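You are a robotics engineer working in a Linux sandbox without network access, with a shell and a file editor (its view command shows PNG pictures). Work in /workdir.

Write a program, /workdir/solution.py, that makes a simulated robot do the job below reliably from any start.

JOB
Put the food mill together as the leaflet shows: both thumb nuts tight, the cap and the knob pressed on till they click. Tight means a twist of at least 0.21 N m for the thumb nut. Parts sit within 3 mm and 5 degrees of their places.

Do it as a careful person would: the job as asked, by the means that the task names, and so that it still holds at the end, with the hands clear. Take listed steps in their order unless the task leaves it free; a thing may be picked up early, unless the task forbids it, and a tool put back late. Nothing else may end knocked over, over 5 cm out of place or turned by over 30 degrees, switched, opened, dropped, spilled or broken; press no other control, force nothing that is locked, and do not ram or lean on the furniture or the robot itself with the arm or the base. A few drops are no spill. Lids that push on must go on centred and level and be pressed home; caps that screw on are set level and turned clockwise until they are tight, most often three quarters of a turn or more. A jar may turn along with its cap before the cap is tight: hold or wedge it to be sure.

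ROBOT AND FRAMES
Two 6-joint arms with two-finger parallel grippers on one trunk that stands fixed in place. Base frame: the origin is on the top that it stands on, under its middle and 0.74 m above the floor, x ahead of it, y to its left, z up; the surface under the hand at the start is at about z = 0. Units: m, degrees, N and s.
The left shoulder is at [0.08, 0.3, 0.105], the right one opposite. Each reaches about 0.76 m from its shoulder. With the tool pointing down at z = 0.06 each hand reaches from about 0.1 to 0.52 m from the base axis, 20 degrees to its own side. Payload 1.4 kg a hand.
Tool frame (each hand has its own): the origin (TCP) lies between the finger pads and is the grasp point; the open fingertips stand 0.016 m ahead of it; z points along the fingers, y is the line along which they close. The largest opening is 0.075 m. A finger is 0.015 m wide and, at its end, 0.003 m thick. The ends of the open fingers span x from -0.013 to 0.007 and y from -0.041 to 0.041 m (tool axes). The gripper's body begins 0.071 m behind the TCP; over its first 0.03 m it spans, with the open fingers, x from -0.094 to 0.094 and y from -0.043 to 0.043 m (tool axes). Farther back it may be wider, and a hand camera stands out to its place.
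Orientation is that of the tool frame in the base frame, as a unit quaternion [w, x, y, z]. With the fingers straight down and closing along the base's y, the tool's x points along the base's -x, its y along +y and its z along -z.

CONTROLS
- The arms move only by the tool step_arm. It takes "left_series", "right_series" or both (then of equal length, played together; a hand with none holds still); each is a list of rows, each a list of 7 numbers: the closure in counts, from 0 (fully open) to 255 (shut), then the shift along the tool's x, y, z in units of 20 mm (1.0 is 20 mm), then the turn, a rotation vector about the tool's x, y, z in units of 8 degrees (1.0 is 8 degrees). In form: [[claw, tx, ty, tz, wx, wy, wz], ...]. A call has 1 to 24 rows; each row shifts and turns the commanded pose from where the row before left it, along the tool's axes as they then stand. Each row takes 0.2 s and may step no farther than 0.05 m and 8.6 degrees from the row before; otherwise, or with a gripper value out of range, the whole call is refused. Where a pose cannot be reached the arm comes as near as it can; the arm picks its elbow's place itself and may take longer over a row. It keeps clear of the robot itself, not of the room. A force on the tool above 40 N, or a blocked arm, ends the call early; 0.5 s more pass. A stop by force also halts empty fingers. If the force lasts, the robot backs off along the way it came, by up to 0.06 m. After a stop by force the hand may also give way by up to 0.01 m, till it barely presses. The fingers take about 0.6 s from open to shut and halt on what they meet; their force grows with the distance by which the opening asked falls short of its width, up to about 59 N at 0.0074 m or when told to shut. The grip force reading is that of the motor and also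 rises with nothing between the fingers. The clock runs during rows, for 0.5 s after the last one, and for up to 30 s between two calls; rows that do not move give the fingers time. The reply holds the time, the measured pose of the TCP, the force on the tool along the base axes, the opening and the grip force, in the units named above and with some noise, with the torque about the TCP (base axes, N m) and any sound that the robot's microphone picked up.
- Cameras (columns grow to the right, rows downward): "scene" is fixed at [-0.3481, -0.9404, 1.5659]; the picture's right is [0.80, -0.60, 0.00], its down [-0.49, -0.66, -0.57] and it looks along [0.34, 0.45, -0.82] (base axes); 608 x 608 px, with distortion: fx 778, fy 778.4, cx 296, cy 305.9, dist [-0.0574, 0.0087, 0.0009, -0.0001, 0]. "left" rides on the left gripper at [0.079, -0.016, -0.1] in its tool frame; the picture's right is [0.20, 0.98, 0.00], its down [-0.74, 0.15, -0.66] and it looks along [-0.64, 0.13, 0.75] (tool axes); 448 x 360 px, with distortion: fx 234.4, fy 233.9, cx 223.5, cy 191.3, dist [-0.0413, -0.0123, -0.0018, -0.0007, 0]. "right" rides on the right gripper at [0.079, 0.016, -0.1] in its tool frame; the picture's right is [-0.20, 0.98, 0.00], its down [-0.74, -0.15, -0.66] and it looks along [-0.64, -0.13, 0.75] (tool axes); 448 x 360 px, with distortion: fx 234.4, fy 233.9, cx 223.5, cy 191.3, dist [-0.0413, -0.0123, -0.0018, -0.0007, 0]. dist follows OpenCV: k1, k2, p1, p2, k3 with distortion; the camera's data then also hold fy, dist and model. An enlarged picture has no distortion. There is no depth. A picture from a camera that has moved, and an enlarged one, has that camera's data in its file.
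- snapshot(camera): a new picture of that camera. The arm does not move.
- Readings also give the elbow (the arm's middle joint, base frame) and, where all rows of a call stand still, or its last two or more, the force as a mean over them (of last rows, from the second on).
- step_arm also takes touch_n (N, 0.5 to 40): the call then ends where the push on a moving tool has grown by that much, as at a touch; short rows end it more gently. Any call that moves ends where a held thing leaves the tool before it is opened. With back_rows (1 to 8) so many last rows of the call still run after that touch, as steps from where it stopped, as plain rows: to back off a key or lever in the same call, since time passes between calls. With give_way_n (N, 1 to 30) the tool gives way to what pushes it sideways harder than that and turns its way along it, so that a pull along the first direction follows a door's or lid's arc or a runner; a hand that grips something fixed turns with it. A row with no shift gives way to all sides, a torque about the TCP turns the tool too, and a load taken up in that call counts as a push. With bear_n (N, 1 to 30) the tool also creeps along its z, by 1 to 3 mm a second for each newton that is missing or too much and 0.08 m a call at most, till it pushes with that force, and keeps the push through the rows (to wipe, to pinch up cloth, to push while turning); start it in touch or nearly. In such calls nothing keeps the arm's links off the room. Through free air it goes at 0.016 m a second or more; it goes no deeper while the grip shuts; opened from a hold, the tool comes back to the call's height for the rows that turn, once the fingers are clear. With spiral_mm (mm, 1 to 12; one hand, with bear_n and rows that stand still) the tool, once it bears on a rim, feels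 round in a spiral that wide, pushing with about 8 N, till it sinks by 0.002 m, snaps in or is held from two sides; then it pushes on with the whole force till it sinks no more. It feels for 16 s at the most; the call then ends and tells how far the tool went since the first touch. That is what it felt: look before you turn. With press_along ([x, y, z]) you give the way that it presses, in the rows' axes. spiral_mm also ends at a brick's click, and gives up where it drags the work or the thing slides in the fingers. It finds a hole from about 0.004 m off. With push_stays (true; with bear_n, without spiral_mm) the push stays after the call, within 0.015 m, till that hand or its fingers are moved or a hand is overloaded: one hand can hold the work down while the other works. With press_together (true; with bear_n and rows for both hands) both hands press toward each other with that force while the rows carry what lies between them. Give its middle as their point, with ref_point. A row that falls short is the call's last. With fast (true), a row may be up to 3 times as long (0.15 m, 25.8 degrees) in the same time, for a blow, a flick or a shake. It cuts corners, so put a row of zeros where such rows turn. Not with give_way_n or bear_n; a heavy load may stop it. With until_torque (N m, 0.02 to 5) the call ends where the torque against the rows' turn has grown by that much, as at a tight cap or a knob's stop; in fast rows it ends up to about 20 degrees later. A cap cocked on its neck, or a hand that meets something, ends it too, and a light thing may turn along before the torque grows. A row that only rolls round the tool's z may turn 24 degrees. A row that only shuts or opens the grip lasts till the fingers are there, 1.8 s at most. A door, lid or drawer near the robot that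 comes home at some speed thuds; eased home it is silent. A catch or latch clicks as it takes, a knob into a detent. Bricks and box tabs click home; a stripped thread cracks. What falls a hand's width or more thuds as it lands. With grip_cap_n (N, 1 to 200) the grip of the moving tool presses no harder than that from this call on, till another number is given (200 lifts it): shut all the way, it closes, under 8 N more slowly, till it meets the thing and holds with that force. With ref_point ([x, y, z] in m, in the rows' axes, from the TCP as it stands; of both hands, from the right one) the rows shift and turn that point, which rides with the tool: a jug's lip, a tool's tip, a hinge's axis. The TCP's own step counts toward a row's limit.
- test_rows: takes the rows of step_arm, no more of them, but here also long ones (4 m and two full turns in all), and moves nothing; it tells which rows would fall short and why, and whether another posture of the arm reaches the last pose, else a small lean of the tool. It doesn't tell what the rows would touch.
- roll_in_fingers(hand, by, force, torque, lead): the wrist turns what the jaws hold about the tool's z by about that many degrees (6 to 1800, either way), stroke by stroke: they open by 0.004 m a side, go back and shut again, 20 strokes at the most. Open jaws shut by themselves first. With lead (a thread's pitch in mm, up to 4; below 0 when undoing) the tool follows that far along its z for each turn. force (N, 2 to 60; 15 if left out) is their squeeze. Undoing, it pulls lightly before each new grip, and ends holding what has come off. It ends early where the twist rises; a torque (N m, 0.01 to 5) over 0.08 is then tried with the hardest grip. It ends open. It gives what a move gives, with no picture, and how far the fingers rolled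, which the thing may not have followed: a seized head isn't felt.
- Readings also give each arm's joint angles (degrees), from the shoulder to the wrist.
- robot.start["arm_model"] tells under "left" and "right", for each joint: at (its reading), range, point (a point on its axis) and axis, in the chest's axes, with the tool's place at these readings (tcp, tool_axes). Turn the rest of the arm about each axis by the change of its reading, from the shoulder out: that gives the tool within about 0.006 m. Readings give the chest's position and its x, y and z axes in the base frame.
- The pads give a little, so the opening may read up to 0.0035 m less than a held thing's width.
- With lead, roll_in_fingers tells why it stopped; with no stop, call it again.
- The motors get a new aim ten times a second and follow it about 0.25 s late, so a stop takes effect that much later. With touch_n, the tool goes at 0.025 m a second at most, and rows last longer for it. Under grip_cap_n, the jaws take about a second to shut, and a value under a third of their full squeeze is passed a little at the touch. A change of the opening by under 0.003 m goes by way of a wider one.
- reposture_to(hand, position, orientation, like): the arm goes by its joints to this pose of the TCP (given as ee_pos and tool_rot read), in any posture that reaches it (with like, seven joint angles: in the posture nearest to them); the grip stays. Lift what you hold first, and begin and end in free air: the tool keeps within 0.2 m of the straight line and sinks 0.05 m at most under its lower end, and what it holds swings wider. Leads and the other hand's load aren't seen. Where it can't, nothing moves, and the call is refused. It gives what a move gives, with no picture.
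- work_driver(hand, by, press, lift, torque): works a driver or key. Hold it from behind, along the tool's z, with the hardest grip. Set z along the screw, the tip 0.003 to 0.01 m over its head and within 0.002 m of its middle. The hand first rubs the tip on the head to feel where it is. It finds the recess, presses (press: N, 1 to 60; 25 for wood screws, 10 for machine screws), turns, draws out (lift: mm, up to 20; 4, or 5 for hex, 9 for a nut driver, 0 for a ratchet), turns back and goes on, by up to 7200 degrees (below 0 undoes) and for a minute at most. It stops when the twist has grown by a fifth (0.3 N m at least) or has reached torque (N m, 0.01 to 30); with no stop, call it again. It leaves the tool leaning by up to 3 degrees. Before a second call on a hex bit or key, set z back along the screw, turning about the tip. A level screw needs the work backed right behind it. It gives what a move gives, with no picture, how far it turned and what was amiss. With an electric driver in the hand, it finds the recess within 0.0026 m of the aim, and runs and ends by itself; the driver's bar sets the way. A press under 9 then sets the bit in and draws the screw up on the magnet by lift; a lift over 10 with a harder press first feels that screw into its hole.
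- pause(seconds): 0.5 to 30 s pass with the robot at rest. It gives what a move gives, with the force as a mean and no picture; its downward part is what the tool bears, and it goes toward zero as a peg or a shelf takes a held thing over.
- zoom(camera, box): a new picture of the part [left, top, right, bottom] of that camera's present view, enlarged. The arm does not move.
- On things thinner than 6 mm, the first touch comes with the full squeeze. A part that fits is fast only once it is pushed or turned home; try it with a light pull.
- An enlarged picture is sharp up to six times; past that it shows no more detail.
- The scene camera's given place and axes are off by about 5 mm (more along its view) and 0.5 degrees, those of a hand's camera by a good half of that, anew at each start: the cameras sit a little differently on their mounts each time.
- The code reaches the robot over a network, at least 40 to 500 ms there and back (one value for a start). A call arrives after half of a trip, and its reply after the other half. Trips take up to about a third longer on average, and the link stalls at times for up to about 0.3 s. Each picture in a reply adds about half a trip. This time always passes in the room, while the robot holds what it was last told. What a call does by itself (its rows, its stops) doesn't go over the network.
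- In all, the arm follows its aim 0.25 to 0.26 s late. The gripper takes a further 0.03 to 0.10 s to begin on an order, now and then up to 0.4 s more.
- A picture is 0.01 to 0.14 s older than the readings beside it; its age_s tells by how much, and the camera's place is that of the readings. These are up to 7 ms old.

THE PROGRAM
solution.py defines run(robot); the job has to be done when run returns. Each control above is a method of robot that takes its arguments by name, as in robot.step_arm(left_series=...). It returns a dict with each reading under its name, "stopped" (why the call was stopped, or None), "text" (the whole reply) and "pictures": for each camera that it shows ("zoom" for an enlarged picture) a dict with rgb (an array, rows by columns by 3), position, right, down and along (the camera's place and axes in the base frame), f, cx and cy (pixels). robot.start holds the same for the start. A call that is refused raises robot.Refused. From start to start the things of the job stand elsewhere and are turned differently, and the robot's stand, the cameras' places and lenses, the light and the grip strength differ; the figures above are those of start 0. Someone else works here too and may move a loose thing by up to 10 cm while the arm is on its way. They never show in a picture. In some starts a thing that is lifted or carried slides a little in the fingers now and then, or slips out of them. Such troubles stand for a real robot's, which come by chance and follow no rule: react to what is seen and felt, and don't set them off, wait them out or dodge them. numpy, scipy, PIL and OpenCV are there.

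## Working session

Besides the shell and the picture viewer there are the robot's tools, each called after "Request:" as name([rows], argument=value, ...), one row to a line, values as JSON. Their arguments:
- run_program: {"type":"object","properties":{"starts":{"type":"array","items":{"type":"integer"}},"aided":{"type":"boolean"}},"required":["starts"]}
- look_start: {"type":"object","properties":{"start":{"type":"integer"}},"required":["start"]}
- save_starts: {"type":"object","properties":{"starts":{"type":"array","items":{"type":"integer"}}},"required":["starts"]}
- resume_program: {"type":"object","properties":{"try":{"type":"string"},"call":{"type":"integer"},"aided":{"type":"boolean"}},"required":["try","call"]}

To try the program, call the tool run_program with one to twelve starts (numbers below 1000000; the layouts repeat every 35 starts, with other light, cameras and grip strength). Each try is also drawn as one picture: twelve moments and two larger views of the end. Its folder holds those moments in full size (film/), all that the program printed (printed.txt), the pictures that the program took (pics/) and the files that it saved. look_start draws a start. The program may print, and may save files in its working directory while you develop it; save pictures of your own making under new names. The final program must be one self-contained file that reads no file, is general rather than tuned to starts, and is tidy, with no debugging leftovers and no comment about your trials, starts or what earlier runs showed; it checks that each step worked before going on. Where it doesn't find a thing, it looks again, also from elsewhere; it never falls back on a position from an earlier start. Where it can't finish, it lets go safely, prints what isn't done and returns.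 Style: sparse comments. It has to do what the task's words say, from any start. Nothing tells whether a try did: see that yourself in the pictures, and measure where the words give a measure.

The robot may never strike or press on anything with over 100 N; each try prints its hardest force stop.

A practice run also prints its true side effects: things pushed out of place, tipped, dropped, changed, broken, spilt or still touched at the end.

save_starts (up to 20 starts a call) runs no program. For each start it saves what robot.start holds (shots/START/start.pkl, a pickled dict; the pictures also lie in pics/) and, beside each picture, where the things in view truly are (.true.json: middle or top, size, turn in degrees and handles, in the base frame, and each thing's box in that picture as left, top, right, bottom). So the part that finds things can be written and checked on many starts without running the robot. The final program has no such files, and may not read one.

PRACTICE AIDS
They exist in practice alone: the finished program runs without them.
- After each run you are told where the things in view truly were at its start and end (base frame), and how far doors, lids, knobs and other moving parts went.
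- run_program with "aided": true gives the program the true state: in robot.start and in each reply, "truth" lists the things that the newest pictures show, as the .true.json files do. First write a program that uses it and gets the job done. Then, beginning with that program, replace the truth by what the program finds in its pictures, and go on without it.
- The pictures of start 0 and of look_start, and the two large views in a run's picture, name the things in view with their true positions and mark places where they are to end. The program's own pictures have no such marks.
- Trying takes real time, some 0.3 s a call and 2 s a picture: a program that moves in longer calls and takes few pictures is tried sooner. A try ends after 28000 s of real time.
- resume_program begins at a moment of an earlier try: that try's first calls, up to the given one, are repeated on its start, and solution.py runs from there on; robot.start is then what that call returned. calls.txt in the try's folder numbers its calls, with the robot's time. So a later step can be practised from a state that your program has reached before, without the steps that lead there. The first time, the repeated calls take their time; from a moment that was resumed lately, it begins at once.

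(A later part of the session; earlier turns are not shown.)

```bash
cd /workdir && cat src/30_vision.py
```

```text
# ---------------------------------------------------------------- fitting shapes to pictures

class Body:
    def __init__(self, mesh, T, kind=None):
        self.mesh, self.T, self.kind = mesh, T, kind

    @property
    def middle(self):
        return move(self.T, self.mesh.middle)


def camera_pose(picture):
    u, _, v = np.linalg.svd(np.c_[picture['right'], picture['down'], picture['along']])
    return pose(u @ v, picture['position'])


class View:
    """An undistorted picture, its camera's pose T, and the robot's own parts that may stand in the way."""

    def __init__(self, picture):
        self.rgb, self.f = np.asarray(picture['rgb']), picture['f']
        self.centre = np.array([picture['cx'], picture['cy']])
        self.K = np.array([[self.f, 0, self.centre[0]], [0, self.f, self.centre[1]], [0, 0, 1]])
        if picture.get('dist') is not None:
            lens = self.K.copy()
            lens[1, 1] = picture['fy']
            self.rgb = cv2.undistort(self.rgb, lens, np.asarray(picture['dist']), None, self.K)
        self.size = np.array(self.rgb.shape[1::-1])
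        self.T = camera_pose(picture)
        self.riders, self.screens, self.arm, self.q, self.maps = [], [], None, None, {}

    def pixel(self, P):
        return self.centre + self.f * P[..., :2] / np.maximum(P[..., 2:], MM)

    def project(self, P):
        return self.pixel(move(inv(self.T), P))

    def shows(self, u, rim=3):
        return ((u > rim) & (u < self.size - 1 - rim)).all(-1)

    def obstacles(self, bodies):
        """Meshes with their poses in the camera's frame."""
        back = inv(self.T)
        return self.riders + [(b.mesh, back @ b.T) for b in self.screens + list(bodies)]

    def mask(self, obstacles):
        out = np.zeros(self.rgb.shape[:2], np.uint8)
        for mesh, M in obstacles:
            P = move(M, mesh.points)[mesh.faces[mesh.normals @ inv(M)[:3, 3] > mesh.levels]]
            for corners in np.round(self.pixel(P[P[..., 2].min(1) > 0.01]) * 8).astype(np.int32):
                cv2.fillConvexPoly(out, corners, 1, shift=3)
        return out

    def on_level(self, z):
        """The homography from (x, y) at this height to pixels."""
        M = inv(self.T)[:3]
        return self.K @ np.c_[M[:, :2], M[:, 2] * z + M[:, 3]]


def hidden(P, mesh, M, slack):
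    """Which of these points, in the camera's frame, lie behind the mesh."""
    out, rays = np.zeros(len(P), bool), unit(P)
    middle = move(M, mesh.middle)
    near = np.flatnonzero(middle @ middle - (rays @ middle) ** 2 < mesh.radius ** 2)
    front = mesh.faces[mesh.normals @ inv(M)[:3, 3] - mesh.levels > 1e-6] if len(near) else []
    if len(front):
        a, b, c = move(M, mesh.points)[front.T]
        sides = np.cross([b, c, a], [c, a, b])
        sides = (sides / (sides[0] * a).sum(1)[:, None]).astype(np.float32)
        a, b, c = sides @ (P[near] - slack * rays[near]).T.astype(np.float32)
        out[near] = ((np.minimum(np.minimum(a, b), c) >= -1e-6) & (a + b + c > 1)).any(0)
    return out


class Outline:
    """Samples along the edges that a body should show in a view."""

    def __init__(self, view, body, others=(), count=240):
        self.view, self.body = view, body
        mesh, M = body.mesh, inv(view.T) @ body.T
        front = (mesh.normals @ inv(M)[:3, 3] > mesh.levels)[mesh.flanks]
        rim = front[:, 0] != front[:, 1]
        shown = np.flatnonzero(rim | (mesh.sharp & front[:, 0]))
        a, b = move(M, mesh.points)[mesh.edges[shown].T]
        length = np.minimum(norm(view.pixel(a) - view.pixel(b), axis=1), 700) * (np.maximum(a, b)[:, 2] > 0.03)
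        ends = np.cumsum(length)
        at = np.arange(1, ends[-1], max(2.5, ends[-1] / (8 * count)))
        k = np.searchsorted(ends, at)
        P = b[k] + ((ends[k] - at) / length[k])[:, None] * (a - b)[k]
        keep = np.flatnonzero((P[:, 2] > 0.03) & view.shows(view.pixel(P)))
        if len(keep) > count:
            keep = keep[np.linspace(0, len(keep) - 1, count).astype(int)]
        keep = keep[~hidden(P[keep], mesh, M, 0.4 * MM)]
        whole = len(keep)
        for other, N in view.obstacles(o for o in others if o is not body):
            if len(keep):
                keep = keep[~hidden(P[keep], other, N, 1.5 * MM)]
        self.share = len(keep) / max(whole, 1)
        P, k = P[keep], k[keep]
        self.points, self.u, self.rim = move(inv(M), P), view.pixel(P), rim[shown][k]
        self.ways, self.along = unit(b - a)[k] @ M[:3, :3], unit(view.pixel(P + 1e-3 * (b - a)[k]) - self.u)
        self.across = self.along[:, ::-1] * [1, -1]
        self.fine = view.f * MM / np.median(P[:, 2]) if len(P) else 1.0      # pixels per mm

    def __len__(self):
        return len(self.u)

    def seek(self, reach, image):
        """Notes the strongest colour steps across each sample."""
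        offsets = np.arange(-int(reach) - 3, int(reach) + 4)
        line = self.u[:, None] + offsets[:, None] * self.across[:, None]
        profile = sum(cv2.remap(image, (line + side * self.along[:, None]).astype(np.float32), None, cv2.INTER_LINEAR,
                                borderMode=cv2.BORDER_REPLICATE).astype(np.float32) for side in (-1.3, 0, 1.3))
        profile = profile.reshape(len(self), len(offsets), -1)
        step = norm(2 * (profile[:, 3:-1] - profile[:, 1:-3]) + (profile[:, 4:] - profile[:, :-4]) / 2, axis=2) / 18
        left, mid, right = step[:, :-2], step[:, 1:-1], step[:, 2:]
        peaks = np.where((mid >= left) & (mid > right) & (mid > 2.2), mid, 0)
        best = np.arange(len(self))[:, None], np.argsort(-peaks, axis=1)[:, :4]
        exact = offsets[3:-3] + (left - right) / 2 / np.minimum(left - 2 * mid + right, -1e-6)
        strength = peaks[best]
        self.found = np.where(strength > 0, exact[best], 1e3)
        self.trust = np.minimum(strength / 10, 1) * np.sqrt(strength / (strength[:, :1] + 1e-9))

    def misfit(self, scale):
        """Each sample's distance to its likeliest edge, its weight, and its slope over a twist of the body."""
        view, W = self.view, move(self.body.T, self.points)
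        P = move(inv(view.T), W)
        gaps = self.found - ((view.pixel(P) - self.u) * self.across).sum(1)[:, None]
        weights = self.trust / (1 + (gaps / scale) ** 2) ** 2
        best = np.arange(len(P)), weights.argmax(1)
        slope = view.f / P[:, 2:] * np.c_[self.across, -(self.across * P[:, :2]).sum(1) / P[:, 2]] @ view.T[:3, :3].T
        return gaps[best], weights[best], np.c_[slope, np.cross(W, slope)]

    def agreement(self):
        slack = max(1.5, 0.45 * self.fine)
        gaps, weights, _ = self.misfit(slack)
        return np.minimum(3 * weights, 1) * (abs(gaps) < slack)


class Freedom:
    """Unknowns that move views or bodies. Each member has a basis from the unknowns to its twist in the base frame."""

    def __init__(self, bases, spread, x=None):
        self.bases, self.spread = bases, np.asarray(spread, float)
        self.x = np.zeros(len(self.spread)) if x is None else x.copy()


def loose(members, pivot, slide, tilt, axes=np.eye(3)):
    """Lets the members move as one, by about so many mm along and degrees about the axes."""
    basis = np.block([[axes, np.cross(pivot, axes.T).T], [np.zeros((3, 3)), axes]])
    spread = np.r_[np.broadcast_to(slide, 3) * MM, np.broadcast_to(tilt, 3) * DEG]
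    return Freedom({member: basis for member in members}, spread)


def align(pairs, freedoms, reaches, others=(), paint=None, count=240, pixels=False):
    """Moves what is free till the bodies' outlines lie on the views' edges. reaches: in mm, or in pixels."""
    ends = np.cumsum([0] + [len(f.x) for f in freedoms])
    bases = {}
    for f, a, b in zip(freedoms, ends, ends[1:]):
        for member, basis in f.bases.items():
            bases.setdefault(member, np.zeros((6, ends[-1])))[:, a:b] = basis
    x, prior = np.concatenate([f.x for f in freedoms]), np.concatenate([f.spread for f in freedoms]) ** -2
    for reach in reaches:
        outlines = [o for o in (Outline(view, body, others, count) for view, body in pairs) if len(o) > 3]
        for o in outlines:
            o.reach = reach if pixels else max(reach * o.fine, 3)
            o.seek(o.reach, paint(o.view, o.body) if paint else o.view.rgb)
        for share in (0.7, 0.5, 0.35, 0.25):
            H, g = np.diag(prior), -prior * x
            for o in outlines:
                scale = max(share * o.reach, 0.9)
                gaps, weights, J = o.misfit(scale)
                B = np.zeros((6, len(x))) + bases.get(o.body, 0) - bases.get(o.view, 0)
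                Jw = J.T * weights / scale ** 2
                H, g = H + B.T @ (Jw @ J) @ B, g + B.T @ (Jw @ gaps)
            step = np.linalg.solve(H, g)
            x += step
            for member, basis in bases.items():
                twist, at = basis @ step, member.T[:3, 3]
                member.T = shift(twist[:3] + np.cross(twist[3:], at)) @ spin(twist[3:], at) @ member.T
    for f, a, b in zip(freedoms, ends, ends[1:]):
        f.x = x[a:b]
    return outlines


def agreement(outlines):
    return np.concatenate([o.agreement() for o in outlines]).mean() if outlines else 0.0


def edge_maps(view, coarse):
    """Edge strength in eight directions, in the picture shrunk by this factor."""
    if coarse not in view.maps:
        image = cv2.GaussianBlur(view.rgb.astype(np.float32), (0, 0), 0.5 * coarse + 0.3)
        image = cv2.resize(image, None, fx=1 / coarse, fy=1 / coarse)
        gx, gy = cv2.Sobel(image, -1, 1, 0, scale=1 / 8), cv2.Sobel(image, -1, 0, 1, scale=1 / 8)
        xx, xy, yy = (gx * gx).sum(2), (gx * gy).sum(2), (gy * gy).sum(2)
        steep, way = np.sqrt(xx + yy), np.arctan2(2 * xy, xx - yy) / 2
        strength = 255 * steep / (steep + 3) * steep / (cv2.dilate(steep, np.ones((3, 3))) + 1e-3)
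        maps = [np.uint8(strength * np.cos(way - k * np.pi / 8) ** 6) for k in range(8)]
        view.maps[coarse] = np.array([np.maximum(m, cv2.dilate(m, np.ones((3, 3))) // 4 * 3) for m in maps])
    return view.maps[coarse]


SIDES = unit(np.c_[turn(2, np.arange(240) * 2.39996)[:, :2, 0], np.tan(np.arcsin(np.linspace(-0.995, 0.995, 240)))])


def contour(mesh, side):
    """Points on the edges that the mesh shows to this side, and the edges' directions."""
    if side not in mesh.contours:
        eye = mesh.middle + 0.25 * SIDES[side]
        front = (mesh.normals @ eye > mesh.levels)[mesh.flanks]
        a, b = mesh.points[mesh.edges[(front[:, 0] != front[:, 1]) | (mesh.sharp & front[:, 0])].T]
        length = norm(np.cross(b - a, SIDES[side]), axis=1)
        at = np.linspace(0.003, 0.997, 160) * length.sum()
        k = np.searchsorted(np.cumsum(length), at)
        P = b[k] + ((np.cumsum(length)[k] - at) / length[k])[:, None] * (a - b)[k]
        keep = np.flatnonzero(~hidden(P - eye, mesh, shift(-eye), 0.4 * MM))
        keep = keep[np.linspace(0, len(keep) - 1, 48).astype(int)]
        mesh.contours[side] = P[keep], unit(b - a)[k[keep]]
    return mesh.contours[side]


def tally(view, P, ways, shifts, grain, covered=None):
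    """For each set of edge points (base frame) and each shift: how much of it lies on edges, to about this grain."""
    middle = P[0].mean(0)
    coarse = int(np.clip(np.round(grain * view.f / norm(view.T[:3, 3] - middle) / 1.3), 1, 8))
    maps = edge_maps(view, coarse)
    if covered is not None:
        maps = np.where(cv2.resize(np.uint8(covered), maps.shape[:0:-1], interpolation=cv2.INTER_NEAREST), np.uint8(50), maps)
    u = view.project(P)
    along = view.project(P + MM * ways) - u
    ways = np.round(np.arctan2(along[..., 0], -along[..., 1]) * 8 / np.pi).astype(np.int32) % 8
    steps = np.round((view.project(middle + shifts) - view.project(middle)) / coarse).astype(np.int32).clip(-99, 99)
    rim = 2 * abs(steps).max() + 2
    maps = np.pad(maps, ((0, 0), (rim, rim), (rim, rim)), constant_values=50)
    _, rows, columns = maps.shape
    u = np.clip(np.round((u + 0.5) / coarse - 0.5) + rim, rim // 2, [columns - rim // 2 - 1, rows - rim // 2 - 1]).astype(np.int32)
    at, steps = (ways * rows + u[..., 1]) * columns + u[..., 0], steps[:, 1] * columns + steps[:, 0]
    total = np.zeros((len(P), len(steps)), np.uint16)
    for point in at.T:
        total += maps.take(point[:, None] + steps)
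    return total / np.float32(255 * at.shape[1])


def votes(view, mesh, poses, shifts, grain, covered=None):
    """The tally for a mesh in each of these poses."""
    sides, which = np.unique(((move(inv(poses), view.T[:3, 3]) - mesh.middle) @ SIDES.T).argmax(1), return_inverse=True)
    P, ways = np.swapaxes([contour(mesh, side) for side in sides], 0, 1)[:, which]
    return tally(view, move(poses, P), move(poses, P + ways) - move(poses, P), shifts, grain, covered)


def support(outlines, motions, shifts, grain):
    """The tally over these outlines, for each motion and shift of their bodies."""
    total = np.zeros((len(motions), len(shifts)))
    for o in outlines:
        if len(o) > 5:
            poses = motions @ o.body.T
            total += len(o) * tally(o.view, move(poses, o.points), o.ways @ np.swapaxes(poses[:, :3, :3], 1, 2), shifts, grain)
    return total / max(sum(map(len, outlines)), 1)


def lattice(reach, step, heights=(0,)):
    """Shifts within a disc, at each of these heights."""
    line = np.arange(-round(reach / step), round(reach / step) + 1) * step
    return np.array([[x, y, z] for x in line for y in line for z in heights if np.hypot(x, y) < reach + step / 2])
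```

```bash
cd /workdir && cat src/40_arm.py src/50_space.py
```

```text
# ---------------------------------------------------------------- arms

LOW = np.array([-148, -88, 2, -88, -88, -118]) * DEG
HIGH = np.array([148, 118, 175, 88, 88, 118]) * DEG
BAND = np.array([0.3, 0.45, 0.5, 0.5, 0.4, 0.4]) * DEG      # by how much friction makes the joints trail
DOWN = turn(1, np.pi)
ZEROED = np.array([0, 25, 76, 79, 0, 0]) * DEG              # the posture in which the read position is about right
DOUBT = np.r_[np.array([0.7, 0.9, 1.1, 2, 2, 2.7]) * DEG, [3.5 * MM] * 3]
OPENING = 0.075
# Links as rods (mm): the frame that carries one, its ends, its radius.
LIMBS = [(0, (0, 0, -105), (0, 0, -45), 40), (0, (15, -12, -5), (15, 12, -5), 42), (1, (0, 0, 0), (0, 0, 264), 34),
         (2, (0, 0, 0), (45, 0, 50), 48), (2, (45, 0, 55), (245, 0, 60), 34), (3, (48, 0, -74), (-8, 0, -74), 36),
         (3, (0, 0, 0), (0, 0, -40), 38)]
MAST = [((0, 0, -20), (0, 0, 15), 48), ((0, 0, 15), (-5, 0, 65), 38), ((0, 0, 50), (-135, 0, 520), 22)]
LINKS = [Mesh(*[rod(a, b, r, ends=r / 2) for frame, a, b, r in LIMBS if frame == k]) for k in range(4)]


def to_segment(P, a, b):
    t = np.clip(((P - a) * (b - a)).sum(-1) / ((b - a) ** 2).sum(-1), 0, 1)
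    return norm(P - a - t[..., None] * (b - a), axis=-1)


class Arm:
    """One arm. q are its true joint angles: the readings plus the calibrated offsets."""

    def __init__(self, robot, name, report):
        self.robot, self.name, self.report = robot, name, report
        self.side = 1 if name == 'left' else -1
        start = robot.start
        joints = start['arm_model'][name]['point']
        self.base = np.round(np.add(start['chest position'], [*joints[0][:2], joints[1][2]]), 3)
        self.errors, self.offset, self.drift = np.zeros(9), np.zeros(6), np.zeros(3)
        self.claw, self.hands, self.parked = 0, {}, np.array([self.side * 25, -38, 112, 80, 0, 0]) * DEG
        self.read(start)
        self.aim, self.adrift = self.reading.copy(), True
        self.given_lens = inv(self.chain(self.reading)[-1]) @ camera_pose(start['pictures'][name])
        self.lens = self.given_lens.copy()

    def chain(self, q):
        """The frames of column, upper arm, forearm, wrist and tool."""
        column = shift(self.base + self.drift) @ turn(2, q[..., 0])
        upper = column @ shift([0.02, 0, 0]) @ turn(1, q[..., 1])
        fore = upper @ rise(0.264) @ turn(1, q[..., 2] - np.pi / 2)
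        wrist = fore @ shift([0.245, 0, 0.06]) @ turn(1, q[..., 3] - np.pi / 2)
        tool = wrist @ rise(-0.074) @ turn(0, -q[..., 4]) @ turn(2, -q[..., 5]) @ shift([-0.044, 0, -0.1663]) @ DOWN
        return column, upper, fore, wrist, tool

    def tool(self, q=None):
        return self.chain(self.q if q is None else q)[-1]

    def solve(self, T):
        """Joint angles for tool poses; NaN where out of reach."""
        x, y, z = np.moveaxis(move(T, [-0.044, 0, -0.1663]) - self.base - self.drift, -1, 0)
        swing = np.arctan2(y, x)
        M = turn(2, -swing) @ T @ DOWN
        pitch = np.arctan2(M[..., 0, 2], M[..., 2, 2])
        u, v, fore = np.hypot(x, y) - 0.02 + 0.074 * np.sin(pitch), z + 0.074 * np.cos(pitch), np.hypot(0.245, 0.06)
        cosine = (u * u + v * v - 0.264 ** 2 - fore ** 2) / (2 * 0.264 * fore)
        bend = np.arccos(np.where(abs(cosine) < 1, cosine, np.nan))
        shoulder = np.arctan2(u, v) - np.arctan2(fore * np.sin(bend), 0.264 + fore * np.cos(bend))
        elbow = bend + np.arctan2(0.06, 0.245)
        return np.stack([swing, shoulder, elbow, pitch + np.pi - shoulder - elbow,
                         np.arcsin(np.clip(M[..., 1, 2], -1, 1)), np.arctan2(-M[..., 1, 0], M[..., 1, 1])], -1)

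    def leeway(self, q):
        """Degrees to the nearest joint limit."""
        q = q - self.offset
        return np.nan_to_num(np.minimum(q - LOW, HIGH - q).min(-1) / DEG, nan=-90)

    def lean(self, T, pivots, most, hinges=None):
        """Joint angles for tool poses that lean outward about the pivots as little as they must, and that lean."""
        axes = np.cross(unit((T[:, :3, 3] - self.base) * [1, 1, 0]), UP)
        if hinges is not None:
            axes = hinges * np.where((hinges * axes).sum(1) < 0, -1, 1)[:, None]
        q, leans, k = np.full((len(T), 6), np.nan), np.full(len(T), np.inf), np.arange(len(T))
        for lean in np.arange(0, most + 0.1, 2 if len(T) > 60 else 0.5):
            if len(k):
                R = Rotation.from_rotvec(lean * DEG * axes[k]).as_matrix()
                found = self.solve(shift(pivots[k]) @ pose(R, 0 * pivots[k]) @ shift(-pivots[k]) @ T[k])
                good = self.leeway(found) > 0.8
                q[k[good]], leans[k[good]], k = found[good], lean, k[~good]
        return q, leans

    def sway(self, q):
        """The twist that each of the arm's errors gives the tool."""
        nudges = 1e-5 * np.eye(6)
        steps = self.tool(q + nudges) @ inv(self.tool(q))
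        back = (self.tool(ZEROED + nudges) - self.tool(ZEROED))[:, :3, 3]
        return np.c_[np.c_[steps[:, :3, 3] - back, rotvec(steps)].T / 1e-5, np.eye(6, 3)]

    def correct(self, errors):
        """errors: the joints' offsets, and the tool's shift in the zeroed posture."""
        self.errors, self.offset = errors, errors[:6]
        self.drift = errors[6:] - (self.tool(ZEROED + self.offset) - self.tool(ZEROED))[:3, 3]

    def hand(self, width=None):
        mm = int(round((self.width if width is None else width) / MM))
        if mm not in self.hands:
            self.hands[mm] = gripper(mm, self.side)
        return self.hands[mm]

    def bodies(self):
        return [Body(mesh, T) for mesh, T in zip(LINKS + [self.hand()], self.chain(self.q))]

    def limbs(self, q):
        frames = self.chain(q)
        return [(move(frames[k], np.multiply(a, MM)), move(frames[k], np.multiply(b, MM)), r * MM) for k, a, b, r in LIMBS]

    def balls(self, q):
        """Spheres that cover the hand: centres and radii."""
        spots = np.array([[87, -17 * self.side, -110, 21], [40, -8 * self.side, -116, 12], [-44, 0, -115, 36],
                          [-44, 0, -166, 40], [-15, 35, -68, 32], [-15, -35, -68, 32], [-72, 35, -70, 32],
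                          [-72, -35, -70, 32], [-15, 32, -28, 26], [-15, -32, -28, 26], [0, 28, 4, 14],
                          [0, -28, 4, 14]]) * MM
        return move(self.tool(q), spots[:, :3]), spots[:, 3]

    @property
    def q(self):
        return self.reading + self.offset

    def read(self, reply):
        name, sign = self.name, -self.side
        j = reply[name + '_joint angles']
        q = np.array([sign * j[0], j[1], j[3], j[4], sign * (j[5] - 90), sign * j[6]]) * DEG
        self.reading = self.solve(pose(self.chain(q)[-1][:3, :3], reply[name + '_ee_pos'] + self.drift))
        if not abs(self.reading - q).max() < DEG:
            self.reading = q
        self.width = max(reply[name + '_gripper_width'], 0.0)
        self.force, self.moment = np.array(reply[name + '_ft_force']), np.array(reply[name + '_moment'])

    def call(self, control, **args):
        reply = getattr(self.robot, control)(**args)
        self.report(reply)
        return reply

    def series(self, aims):
        poses = self.chain(np.vstack([self.aim, aims]))[-1]
        steps = inv(poses[:-1]) @ poses[1:]
        rows = np.c_[steps[:, :3, 3] / 0.02, rotvec(steps) / (8 * DEG)].tolist()
        return {self.name + '_series': [[self.claw, *row] for row in rows]}

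    def allows(self, path):
        """Whether the robot's own guard lets the arm through these postures."""
        try:
            return 'short' not in self.robot.test_rows(**self.series(path - self.offset))['text']
        except self.robot.Refused:
            return True

    def send(self, aims, **options):
        """Plays joint aims (as read) as rows."""
        for first in range(0, len(aims), 24):
            reply = self.call('step_arm', **self.series(aims[first:first + 24]), **options)
            self.aim = aims[first:first + 24][-1]
            if reply['stopped'] or 'bear_n' in options or 'out of reach' in reply['text']:
                self.aim, self.adrift = self.reading.copy(), True
                break
        return reply

    def glide(self, path, pace=1.0, **options):
        """Goes from where the arm is through these joint angles, leading each joint by its friction."""
        corners = np.vstack([self.q, path])
        at = np.linspace(0, len(corners) - 1, 8 * len(corners) + 40)
        dense = np.transpose([np.interp(at, range(len(corners)), joint) for joint in corners.T])
        poses = self.tool(dense)
        effort = np.max([norm(np.diff(poses[:, :3, 3], axis=0), axis=1) / 0.04, abs(np.diff(dense, axis=0)).max(1) / (7 * DEG),
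                         norm(rotvec(inv(poses[:-1]) @ poses[1:]), axis=1) / (6.8 * DEG)], axis=0)
        done = np.r_[0, np.cumsum(effort + 1e-9)]
        count = int(np.ceil(done[-1] / pace))
        strides = np.r_[0.2, 0.55, np.ones(count - 1), 0.6, 0.3, 0.1] if count > 1 else np.ones(2)
        marks = np.cumsum(strides) / strides.sum() * done[-1]
        last, lead, aims = self.reading, self.aim - self.reading, []
        for q in np.transpose([np.interp(marks, done, joint) for joint in dense.T]) - self.offset:
            lead = np.clip(lead + 2.0 * (q - last), np.minimum(lead, -BAND), np.maximum(lead, BAND))
            lead = lead if count < 2 else (lead + np.clip(lead, -BAND, BAND)) / 2
            aims.append(np.clip(q + lead, LOW + 0.2 * DEG, HIGH - 0.2 * DEG))
            last = q
        return self.send(np.array(aims), **options)

    def straight(self, T, pace=0.3, **options):
        path = self.solve(between(self.tool(), T, np.linspace(0, 1, 9)[1:]))
        if np.isnan(path).any():
            raise Trouble('a pose is out of reach')
        return self.glide(path, pace, **options)

    def settle(self, T, points=((0, 0, 0),), sideways=0.8 * MM, height=1.5 * MM, tries=6):
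        """Corrects till these points of the tool are as near to their places as asked."""
        for attempt in range(tries + 1):
            off = move(T, points) - move(self.tool(), points)
            error = norm(off[:, :2], axis=1).max()
            if attempt == tries or error < sideways * (1 + 0.12 * attempt) and abs(off[:, 2]).max() < height:
                return error
            self.straight(T)

    def anchor(self):
        """In free air: makes the robot's commanded pose known again."""
        if self.adrift:
            q, sign = np.clip(self.reading, LOW + DEG, HIGH - DEG), -self.side
            T, j = self.chain(q)[-1], q / DEG
            self.call('reposture_to', hand=self.name, position=(T[:3, 3] - self.drift).tolist(),
                      orientation=np.roll(Rotation.from_matrix(T[:3, :3]).as_quat(), 1).tolist(),
                      like=[sign * j[0], j[1], 0.0, j[2], j[3], sign * j[4] + 90, sign * j[5]])
            self.aim, self.adrift = q, False

    def grip(self, width, **options):
        self.claw = int(round(255 * (1 - np.clip(width / OPENING, 0, 1))))
        return self.send(np.array([self.aim] * 2), **options)


# ---------------------------------------------------------------- free space

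CELL, CORNER, GRID = 2 * MM, np.array([-0.4, -1.0]), (600, 1000)
FROM_CELL = np.array([[0, CELL, CORNER[0]], [CELL, 0, CORNER[1]], [0, 0, 1]])     # (column, row) to (x, y)
GROWTHS = np.array([0, 2, 4, 6, 10, 14, 20]) * MM


def cells(P):
    i = np.clip(((P[..., 0] - CORNER[0]) / CELL + 0.5).astype(np.int32), 0, GRID[0] - 1)
    return i * GRID[1] + np.clip(((P[..., 1] - CORNER[1]) / CELL + 0.5).astype(np.int32), 0, GRID[1] - 1)


def places():
    return CORNER + CELL * np.moveaxis(np.indices(GRID), 0, -1)


def stamp(heights, bodies):
    heights = heights.astype(np.float32)
    for body in bodies:
        P = move(body.T, body.mesh.dots(1.5 * MM))
        np.maximum.at(heights.ravel(), cells(P), P[:, 2].astype(np.float32))
    return cv2.morphologyEx(heights, cv2.MORPH_CLOSE, np.ones((3, 3)))


class Space:
    """What an arm has to keep clear of: a height map of the room, and the robot itself."""

    def __init__(self, heights, arm, other, posture=None):
        self.arm, self.heights, posture = arm, heights, other.q if posture is None else posture
        self.rods = [(a, b, r + 0.025) for a, b, r in other.limbs(posture)]
        self.rods += [(c, c + MM * UP, r + 0.025) for c, r in zip(*other.balls(posture))]
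        self.rods += [(np.multiply(a, MM), np.multiply(b, MM), r * MM) for a, b, r in MAST]
        self.plate = arm.base * [1, 1, 0] + [[0, -0.08, -0.012], [0, 0.08, -0.012]]
        layers, grown = [], np.round(heights * 1e4).astype(np.int16)
        for k in range(round(GROWTHS[-1] / CELL) + 1):
            if np.isclose(k * CELL, GROWTHS).any():
                layers.append(grown.ravel())
            grown = cv2.dilate(grown, cv2.getStructuringElement(cv2.MORPH_CROSS if k % 2 else cv2.MORPH_RECT, (3, 3)))
        self.layers = np.concatenate(layers)

    def over(self, T, dots, margin):
        """Per pose: the least height of the dots over all that lies within the margin of them."""
        layer = np.searchsorted(GROWTHS, np.broadcast_to(margin, len(T)) + 1e-6) - 1
        out, dots = np.zeros(len(T)), np.c_[dots, np.ones(len(dots))].T.astype(np.float32)
        for k in range(0, len(T), 200):
            P = np.swapaxes(T[k:k + 200, :3].astype(np.float32) @ dots, 1, 2)
            below = self.layers[cells(P) + (layer[k:k + 200] * self.heights.size)[:, None]]
            out[k:k + 200] = (P[..., 2] - below * np.float32(1e-4)).min(1)
        return out

    def from_robot(self, q, load=()):
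        """Per posture: how far hand, forearm and load stay from the rest of the robot."""
        limbs = self.arm.limbs(q)
        P, radii = self.arm.balls(q)
        if len(load):
            P, radii = np.hstack([P, move(self.arm.tool(q), load)]), np.r_[radii, np.full(len(load), 0.01)]
        gaps = [(to_segment(P, a[:, None], b[:, None]) - radii - r).min(1) for a, b, r in limbs[:3]]
        gaps.append((to_segment(P, *self.plate) - radii - 0.04).min(1))
        links = [(a + t * (b - a), r) for a, b, r in limbs[2:] for t in (0.25, 0.6, 1)]
        P, radii = np.hstack([P, np.stack([c for c, _ in links], 1)]), np.r_[radii, [r for _, r in links]]
        gaps += [(to_segment(P, a, b) - radii - r).min(1) - 0.01 for a, b, r in self.rods]
        return np.min(gaps, axis=0)

    def clear(self, q, margin, width=None, load=None, under=None, shyness=0.0):
        """Which postures keep the margin (sideways; under: downward). load: a body posed in the tool's frame."""
        arm = self.arm
        margin = np.broadcast_to(margin, len(q))
        under = margin if under is None else np.broadcast_to(under, len(q))
        ok = arm.leeway(q) > 0.3
        tests = [(4, arm.hand(width).dots(9 * MM)), (3, LINKS[3].dots(20 * MM))]
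        if load is not None:
            tests.append((4, move(load.T, load.mesh.dots(7 * MM))))
        for frame, dots in tests:
            k = np.flatnonzero(ok)
            ok[k] = self.over(arm.chain(q[k])[frame], dots, margin[k]) > under[k]
        k = np.flatnonzero(ok)
        ok[k] = self.from_robot(q[k], () if load is None else move(load.T, load.mesh.dots(40 * MM))) > np.minimum(shyness, 2 * margin[k])
        return ok

    def sees(self, eyes, point, spare):
        """Which eyes have a free line to within this distance of the point."""
        ways = eyes - point
        reach = np.linspace(spare, norm(ways, axis=1), 60).T
        P = point + unit(ways)[:, None] * reach[..., None]
        return (P[..., 2] > self.layers[cells(P) + 2 * self.heights.size] * 1e-4).all(1)

    def route(self, goal, load=None, shyness=0.0):
        """Joint angles to pass through on a free way to the goal, or None."""
        arm, start = self.arm, self.arm.q
        ends = arm.balls(np.array([start, goal]))[0]

        def free(a, b):
            q = np.linspace(a, b, int(abs(b - a).max() / (1.5 * DEG)) + 3)[1:-1]
            away = norm(arm.balls(q)[0][:, None] - ends, axis=-1).max(-1).min(-1)
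            q, away = q[away > 0.012], away[away > 0.012]
            margin = np.minimum(0.22 * away, 0.02)
            return all(self.clear(q[k], margin[k], load=load, under=0.7 * margin[k] - 2 * MM, shyness=shyness).all()
                       for k in (slice(2, None, 5), slice(None)))

        def length(*stops):
            return norm(np.diff([start, *stops, goal], axis=0) * [1, 1, 1, 0.6, 0.6, 0.4], axis=1).sum()

        if free(start, goal):
            return [goal]
        outs, ins = [], []
        for scatter in (0.25, 0.5, 1, 1, 1.6, 1.6):
            vias = start + rng.choice([0, 0, 0.25, 0.5, 0.75, 1, 1], (70, 1)) * (goal - start)
            vias += scatter * DEG * rng.normal([0, -14, -14, 0, 0, 0], [10, 16, 14, 16, 10, 20], vias.shape)
            vias = np.clip(vias, LOW + arm.offset + 2 * DEG, HIGH + arm.offset - 2 * DEG)
            for via in sorted(vias[self.clear(vias, 0.01, load=load)], key=length)[:24]:
                out, into = free(start, via), free(via, goal)
                if out and into:
                    return [via, goal]
                outs, ins = outs + [via] * out, ins + [via] * into
            for a, b in sorted(((a, b) for a in outs for b in ins), key=lambda pair: length(*pair))[:30]:
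                if free(a, b):
                    return [a, b, goal]
        return None


def postures(arm, count=90000):
    """Random postures to look from, with the camera's pose for each."""
    q = rng.uniform([-125, -60, 50, -25, -35, -108], [125, 50, 150, 60, 35, 108], (count, 6)) * DEG
    q[:, 3] = np.pi - q[:, 1] - q[:, 2] - q[:, 3]
    q = q[arm.leeway(q) > 5]
    tools = arm.tool(q)
    keep = (tools[:, 2, 3] > 0.05) & (tools[:, 2, 3] < 0.36)
    return q[keep], (tools[keep] @ arm.lens).astype(np.float32)
```

```bash
cd /workdir && cat src/60_sight.py src/80_grips.py
```

```text
# ---------------------------------------------------------------- looking

def rig_colours(rgb):
    """Masks of the board's green and the foot's red."""
    r, g, b = np.moveaxis(cv2.blur(rgb, (3, 3)).astype(np.float32) + 2, -1, 0)
    return (g > 1.12 * r) & (g > 1.06 * b), (r > 1.45 * g) & (r * b > 1.45 * g * g) & (r > 45)


def overhead(view, image, z, shrink=1):
    """The image laid out on the grid's cells at this height; 0 outside the view."""
    H = view.on_level(z) @ FROM_CELL @ np.diag([shrink, shrink, 1])
    size = GRID[1] // shrink, GRID[0] // shrink
    out = cv2.warpPerspective(image, H, size, flags=cv2.INTER_NEAREST | cv2.WARP_INVERSE_MAP)
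    rows, columns = np.arange(size[1], dtype=np.float32), np.arange(size[0], dtype=np.float32)
    depth = np.add.outer(np.float32(H[2, 1]) * rows + np.float32(H[2, 2]), np.float32(H[2, 0]) * columns)
    return out * ((depth > 0.02) & (depth < (0.5 if view.arm else 9)))


class Sight:
    """The cameras, their calibration, and the moves that looking takes."""

    def __init__(self, robot):
        self.robot, self.arms = robot, []
        self.arms += [Arm(robot, name, self.report) for name in ('left', 'right')]
        self.wholes = {arm: View(robot.start['pictures'][arm.name if arm else 'scene']) for arm in self.arms + [None]}
        self.mast = Body(Mesh(*[rod(*piece) for piece in MAST]), np.eye(4))
        self.scene_fix, self.foot, self.board = np.eye(4), None, None
        self.parts, self.loads, self.pools, self.ceiling = [], {}, {}, 0.115
        near = np.min([norm(places() - arm.base[:2], axis=-1) for arm in self.arms], axis=0) < 0.43
        self.clutter = self.unseen = np.where(near, 0.16, 0.3).astype(np.float32)
        self.slopes, self.squeeze = self.clutter, None

    def report(self, reply):
        for arm in self.arms:
            if arm.name + '_ee_pos' in reply:
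                arm.read(reply)

    def other(self, arm):
        return self.arms[arm is self.arms[0]]

    def standing(self, but=()):
        return [b for b in [self.foot] + self.parts if b is not None and b not in but]

    def heights(self, but=()):
        """Around a part in a tight spot, the clutter is taken at its lowest likely height."""
        tight = self.squeeze is not None and norm(places() - self.squeeze[:2], axis=-1) < 0.16
        return stamp(np.maximum(np.where(tight, self.slopes, self.clutter), self.ceiling), self.standing(but))

    def space(self, arm, but=()):
        return Space(self.heights(but), arm, self.other(arm))

    def snap(self, arm, box=None):
        """A picture from this arm's camera (None: the scene camera), enlarged if a box is given."""
        name = arm.name if arm else 'scene'
        reply = self.robot.snapshot(camera=name) if box is None else self.robot.zoom(camera=name, box=box)
        self.report(reply)
        view = View(reply['pictures'][name if box is None else 'zoom'])
        view.screens = [self.mast] + [b for a in self.arms for b in a.bodies()[:3 if a is arm else None]]
        if arm:
            view.arm, view.q, view.width = arm, arm.solve(shift(arm.drift) @ view.T @ inv(arm.given_lens)), arm.width
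            self.repose(view)
        else:
            view.T = self.scene_fix @ view.T
        keep_view(view)  # DEV
        return view

    def repose(self, view):
        arm = view.arm
        view.T = arm.tool(view.q + arm.offset) @ arm.lens
        view.riders = [(arm.hand(view.width), inv(arm.lens))]

    def open_to(self, camera, point, radius, carrier):
        """How much of the place around the point the robot leaves open to a camera with this pose."""
        P = move(inv(camera), point + radius * SIDES[::8] * [1, 1, 0.6])
        screens = [(b.mesh, inv(camera) @ b.T) for a in self.arms if a is not carrier for b in a.bodies()]
        screens += [(carrier.hand(), inv(carrier.lens))] if carrier else []
        return 1 - np.any([hidden(P, mesh, M, 0) for mesh, M in screens], axis=0).mean()

    def zoom(self, arm, point, radius):
        """An enlarged picture around the point; None if that is out of view."""
        whole = self.wholes[arm]
        camera = arm.tool() @ arm.lens if arm else self.scene_fix @ whole.T
        P = move(inv(camera), point)
        if P[2] < 0.03 or not whole.shows(whole.pixel(P), 8) or self.open_to(camera, point, radius / 2, arm) < 0.15:
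            return None
        half = np.clip(whole.f * radius * norm(P) / P[2] ** 2 / whole.size[1], 1 / 12, 0.5) * whole.size
        u = np.clip(whole.pixel(P), half, whole.size - half)
        return self.snap(arm, np.round(np.r_[u - half, u + half]).astype(int).tolist())

    def go(self, arm, goal, space=None):
        """Takes a free way to this posture; False if there is none."""
        load, space = self.loads.get(arm), space or self.space(arm)
        if abs(arm.q - goal).max() < 1.5 * DEG:
            return True
        arm.anchor()
        for shyness in (0.0, 0.015, 0.03):
            way = space.route(goal, load, shyness)
            if way is None:
                return False
            dense = np.vstack([np.linspace(a, b, 24 // len(way) + 1)[1:] for a, b in zip([arm.q] + way, way)])
            if space.from_robot(dense).min() > 0.045 or arm.allows(dense):
                break
        else:
            return False
        for q in way:
            stopped = arm.glide([q], 0.75 if load else 1.0)['stopped']
            if stopped or abs(arm.q - q).max() > 4 * DEG:
                log('move stopped', stopped, (arm.q - q) / DEG)  # DEV
                raise Trouble(f'the {arm.name} arm was stopped on its way')
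        return True

    def pool(self, arm):
        if arm not in self.pools:
            self.pools[arm] = postures(arm)
        return self.pools[arm]

    def outlooks(self, arm, space, point, near, far, spare=0.03):
        """Free postures whose camera has the point in the open part of its picture."""
        q, cameras = self.pool(arm)
        P = ((point - cameras[:, :3, 3])[:, None] @ cameras[:, :3, :3])[:, 0]
        x, y = P[:, 0] / P[:, 2], P[:, 1] / P[:, 2]
        good = (P[:, 2] > 0) & (abs(x) < 0.45) & (abs(y + 0.42) < 0.18) & (abs(norm(P, axis=1) - (near + far) / 2) < (far - near) / 2)
        k = rng.permutation(np.flatnonzero(good))[:500]
        k = k[space.clear(q[k], 0.02, load=self.loads.get(arm))]
        k = k[space.sees(cameras[k, :3, 3], point, spare)] if spare else k
        return q[k], cameras[k]

    def rise_from_start(self):
        for arm in self.arms:
            T = arm.tool()
            outward = unit((T[:3, 3] - arm.base) * [1, 1, 0])
            arm.straight(rise(0.02) @ T, 0.5)
            arm.straight(shift(0.11 * UP - 0.03 * outward) @ spin(22 * DEG * np.cross(outward, UP), T[:3, 3]) @ T, 0.7)

    def sweep(self, arm, bearings):
        """Pictures from high up, all round the arm's own base."""
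        views = []
        for k, bearing in enumerate(bearings):
            way = 1 - 2 * (k % 2)
            q = np.array([-arm.side * bearing, -32 + 6 * way, 108 - 4 * way, 80, 8 * way, -14 * way]) * DEG
            if self.go(arm, q):
                views.append(self.snap(arm))
        return views

    def find_foot(self, views):
        """The pose at which the foot covers most red and its board most green."""
        red, green, seen = np.zeros((3, GRID[0] // 4, GRID[1] // 4), np.float32)
        for view in views:
            shown = 1 - view.mask(view.obstacles(()))
            for total, mask in zip((green, red, seen), (*rig_colours(view.rgb), 1)):
                total += overhead(view, shown * mask, 0.022, 4)
        red, green, best = red / (seen + 0.5), green / (seen + 0.5), (0.0, None)
        around = (np.moveaxis(np.indices((121, 121)), 0, -1) - 60) * 4 * CELL
        for yaw in degrees(0, 360, 5):
            x, y = np.moveaxis(around @ turn(2, yaw)[:2, :2], -1, 0) / MM
            foot, board = (abs(x) < 124) & (abs(y) < 69), (abs(x) < 408) & (abs(y - 65) < 153)
            rim = (abs(x) < 170) & (abs(y) < 115) & ~foot
            score = (cv2.filter2D(red, -1, (foot / foot.sum() - rim / rim.sum()).astype(np.float32), borderType=0)
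                     + cv2.filter2D(green, -1, ((board & ~foot) / board.sum()).astype(np.float32), borderType=0))
            at = np.unravel_index(score.argmax(), score.shape)
            if score[at] > best[0]:
                best = score[at], shift([*(CORNER + 4 * CELL * np.array(at)), 0]) @ turn(2, yaw)
        log('foot', float(best[0]), best[1][:2, 3], rotvec(best[1]) / DEG)  # DEV
        if best[0] > 0.6:
            self.foot, self.board = Body(FOOT, best[1], 'foot'), Body(BOARD, best[1].copy(), 'board')
        return self.foot is not None

    def calibrate_lens(self, arm, views):
        """Finds where the camera truly sits from the fingers in its pictures."""
        width = views[0].width / MM
        fingers = Body(Mesh(jaw(1, width, True), jaw(-1, width, True)), np.eye(4))
        for view in views:
            view.T, view.riders, view.screens, view.kept = arm.given_lens.copy(), [], [], view.screens
        shifts = lattice(6 * MM, 0.5 * MM) @ arm.given_lens[:3, :3].T
        best = sum(votes(view, fingers.mesh, fingers.T[None], shifts, 0.5 * MM) for view in views).argmax()
        for view in views:
            view.T = shift(-shifts[best]) @ view.T
        mount = loose(views, views[0].T[:3, 3], [2.5, 2.5, 5], 0.15, views[0].T[:3, :3])
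        outlines = align([(view, fingers) for view in views], [mount], (8, 5, 3, 3), pixels=True)
        arm.lens = views[0].T
        log('lens', arm.name, (arm.lens - arm.given_lens)[:3, 3] / MM, float(agreement(outlines)))  # DEV
        for view in views:
            view.screens = view.kept
            self.repose(view)

    def calibrate(self, views, rounds):
        """Fits joint offsets, scene camera and foot to all these views. rounds: lists of reaches in pixels."""
        rig, plate = [self.foot, self.board], Body(Mesh(FOOT_PLATE), None)
        masks = {}

        def paint(view, body):
            if view not in masks:
                green, red = rig_colours(view.rgb)
                masks[view] = [cv2.GaussianBlur(cv2.morphologyEx(np.uint8(m) * 200, cv2.MORPH_CLOSE, np.ones((5, 5))), (0, 0), 1.2)
                               for m in (red, red | green)]
            return masks[view][body is self.board]

        for reaches in rounds:
            coarse, plate.T = reaches[0] > 10, self.foot.T.copy()
            joints = [Freedom({v: arm.sway(v.q + arm.offset) for v in views if v.arm is arm}, DOUBT, arm.errors)
                      for arm in self.arms]
            scene = [v for v in views if not v.arm]
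            before = scene[0].T
            freedoms = joints + [loose(rig + [plate], self.foot.T[:3, 3], [30, 30, 0.5], [0.03, 0.03, 5]),
                                 loose(scene, before[:3, 3], 8, 0.7)]
            freedoms += [loose([v], v.T[:3, 3], 0.7, 0.2) for v in views if v.arm and not coarse]
            pairs = [(v, b) for v in views for b in (plate if coarse else self.foot, self.board)]
            others = () if coarse else self.standing() + [self.board]
            outlines = align(pairs, freedoms, reaches, others, paint if coarse else None, pixels=True)
            self.scene_fix = scene[0].T @ inv(before) @ self.scene_fix
            for arm, freedom in zip(self.arms, joints):
                arm.correct(freedom.x)
            for view in views:
                if view.arm:
                    self.repose(view)
            log('cal', reaches, *[np.round(a.errors / np.repeat([DEG, MM], [6, 3]), 1) for a in self.arms], self.foot.T[:3, 3], rotvec(self.foot.T)[2] / DEG, float(agreement(outlines)))  # DEV
        spots = (places() - self.board.middle[:2]) @ self.board.T[:2, :2]
        self.floor = np.float32(BOARD_TOP * MM * (abs(spots) < np.ptp(BOARD.points, axis=0)[:2] / 2).all(2))
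        self.pools = {}
        return agreement([o for o in outlines if o.body is self.foot])

    def park(self, arm):
        """Draws the arm back, turned away from the other one."""
        return self.go(arm, arm.parked)


# ---------------------------------------------------------------- ways to hold the parts

class Grip:
    """width, opening: in mm. grasps: tool poses in the part's frame. turns: the part's symmetries."""

    def __init__(self, kind, width, opening, turns, frames, pitches, aheads, steep=90):
        self.width, self.opening, self.turns = width * MM, opening * MM, turns
        pitch, ahead = (np.tile(a.ravel(), len(frames)) for a in np.meshgrid(pitches, aheads))
        grasps = np.repeat(frames, len(pitch) // len(frames), 0) @ DOWN @ turn(1, pitch * DEG) @ rise(-ahead * MM)
        hand, near = gripper(opening, 1).dots(9 * MM), cKDTree(SHAPES[kind].dots(4 * MM))
        free = near.query(move(grasps, hand), distance_upper_bound=0.01)[0].min(1) > 2 * MM
        self.grasps, pitch = grasps[free], abs(pitch[free])
        self.costs = np.minimum(pitch, 180 - pitch) / 40 + (ahead[free] - min(aheads)) / 8
        self.seat_costs = np.where(pitch <= steep, 2 * pitch / steep, np.inf)


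def axial(*heights):
    return rise(np.multiply(heights, MM))


def on_rim(radius, height, slope, bearings):
    at = shift([0, radius * MM, height * MM]) @ turn(0, -slope * DEG)
    return each(turn(2, bearings), each(at, turn(2, degrees(0, 360, 180))) @ shift([-3 * MM, 0, 0]))


def along(xs, height):
    return each(shift([[x * MM, 0, height * MM] for x in xs]), turn(2, degrees(0, 360, 180)))


def reversible(length):
    return np.vstack([ROUND, each(rise(length * MM) @ turn(0, np.pi), ROUND)])


ROUND, HALVES, QUARTERS = (turn(2, degrees(0, 360, step)) for step in (15, 180, 90))
ALL_WAYS = np.r_[-180:180:7.5]
GRIPS = {kind: Grip(kind, *rest) for kind, *rest in [
    ('tube', 21.7, 38, reversible(95), axial(62, 76), np.r_[-90:91:7.5], [4]),
    ('bowl', 2.5, 26, ROUND, on_rim(65.3, 36.5, 21.5, 0), np.r_[-40:41:8], [8]),
    ('hopper', 2.5, 26, HALVES, on_rim(74.2, 50.2, 32.5, degrees(-65, 66, 13)), np.r_[-40:41:8], [8]),
    ('sieve', 12.2, 28, ROUND, axial(11), np.r_[-45:46:7.5], [9.5, 12]),
    ('paddle', 12.8, 28, HALVES, each(axial(50), ROUND[:12]), np.r_[-75:76:7.5], [4]),
    ('bush', 23.8, 38, reversible(27), axial(15), np.r_[-90:91:7.5], [4, 7, 10]),
    ('bridge', 27.7, 44, HALVES, along([0, -25, 25], 5), np.r_[-35:36:5], [5, 8, 12]),
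    ('nut', 29.8, 44, ROUND, axial(11), np.r_[ALL_WAYS, -4, 4, -11, 11], [7, 9.5, 12], 11),
    ('crank', 24.2, 38, ROUND[:1], along([28], 5.5), np.r_[-35:36:5], [6, 9, 12]),
    ('knob', 29.8, 44, ROUND, axial(27), ALL_WAYS, [4, 8], 53),
    ('cap', 21.8, 36, ROUND, axial(8), ALL_WAYS, [8, 10, 12.5], 53)]}


def holds(part):
    """The part's equivalent poses."""
    T = part.T
    if len(GRIPS[part.kind].turns) > 4 and abs(T[2, 2]) < 0.99:
        T = T @ turn(2, np.arctan2(T[2, 1], T[2, 0]))
    return each(T, GRIPS[part.kind].turns)


def rate(space, kind, poses, travel=0.03, most_lean=0, wary=None):
    """Per pose of a part and grasp: how awkward it is to hold it there and raise it; inf where that cannot be done."""
    arm, grip = space.arm, GRIPS[kind]
    tools, pivots = each(poses, grip.grasps), np.repeat(poses, len(grip.grasps), 0)
    q, costs = arm.solve(tools), np.zeros(len(tools))
    k = np.flatnonzero((arm.leeway(q) > 1) & (tools[:, 2, 2] < -0.4))
    hand, narrow = arm.hand(grip.opening).dots(9 * MM), grip.width + 7 * MM
    k = k[space.over(tools[k], arm.hand(narrow).dots(9 * MM), 2 * MM) > MM]
    hinges = pivots[:, :3, 0] if kind == 'bridge' else None
    for stop, most, weight in ((rise(travel + 3 * MM) @ tools, most_lean, 0.5), (tools @ rise(-0.02), 12, 0),
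                               (tools @ rise(-0.045), 20, 0)):
        about = pivots[k, :3, 3] + travel * UP if weight else stop[k, :3, 3]
        there, leans = arm.lean(stop[k], about, most, hinges[k] if weight and kind == 'bridge' else None)
        ok = np.isfinite(leans)
        ok[ok] = space.clear(there[ok], 2 * MM, narrow, under=MM)
        k = k[ok]
        costs[k] += weight * leans[ok] + 2 / (2 + arm.leeway(there[ok]))
    gaps = space.from_robot(q[k])
    k, gaps = k[gaps > 0], gaps[gaps > 0]
    costs[k] += 8 / (2 + arm.leeway(q[k])) + 60 * np.maximum(0.04 - gaps, 0) + abs(q[k, 4:]) @ [0.8, 0.3]
    for margin, penalty in ((2, 2.5), (4, 1.2), (6, 0.6), (10, 0.3)):
        costs[k] += penalty * (space.over(tools[k], hand, margin * MM) < MM)
    if wary:
        costs[k] += 100 * np.maximum(-wary.over(tools[k], hand, 4 * MM), 0)
    out = np.full(len(tools), np.inf)
    out[k] = costs[k]
    return out.reshape(len(poses), -1)
```

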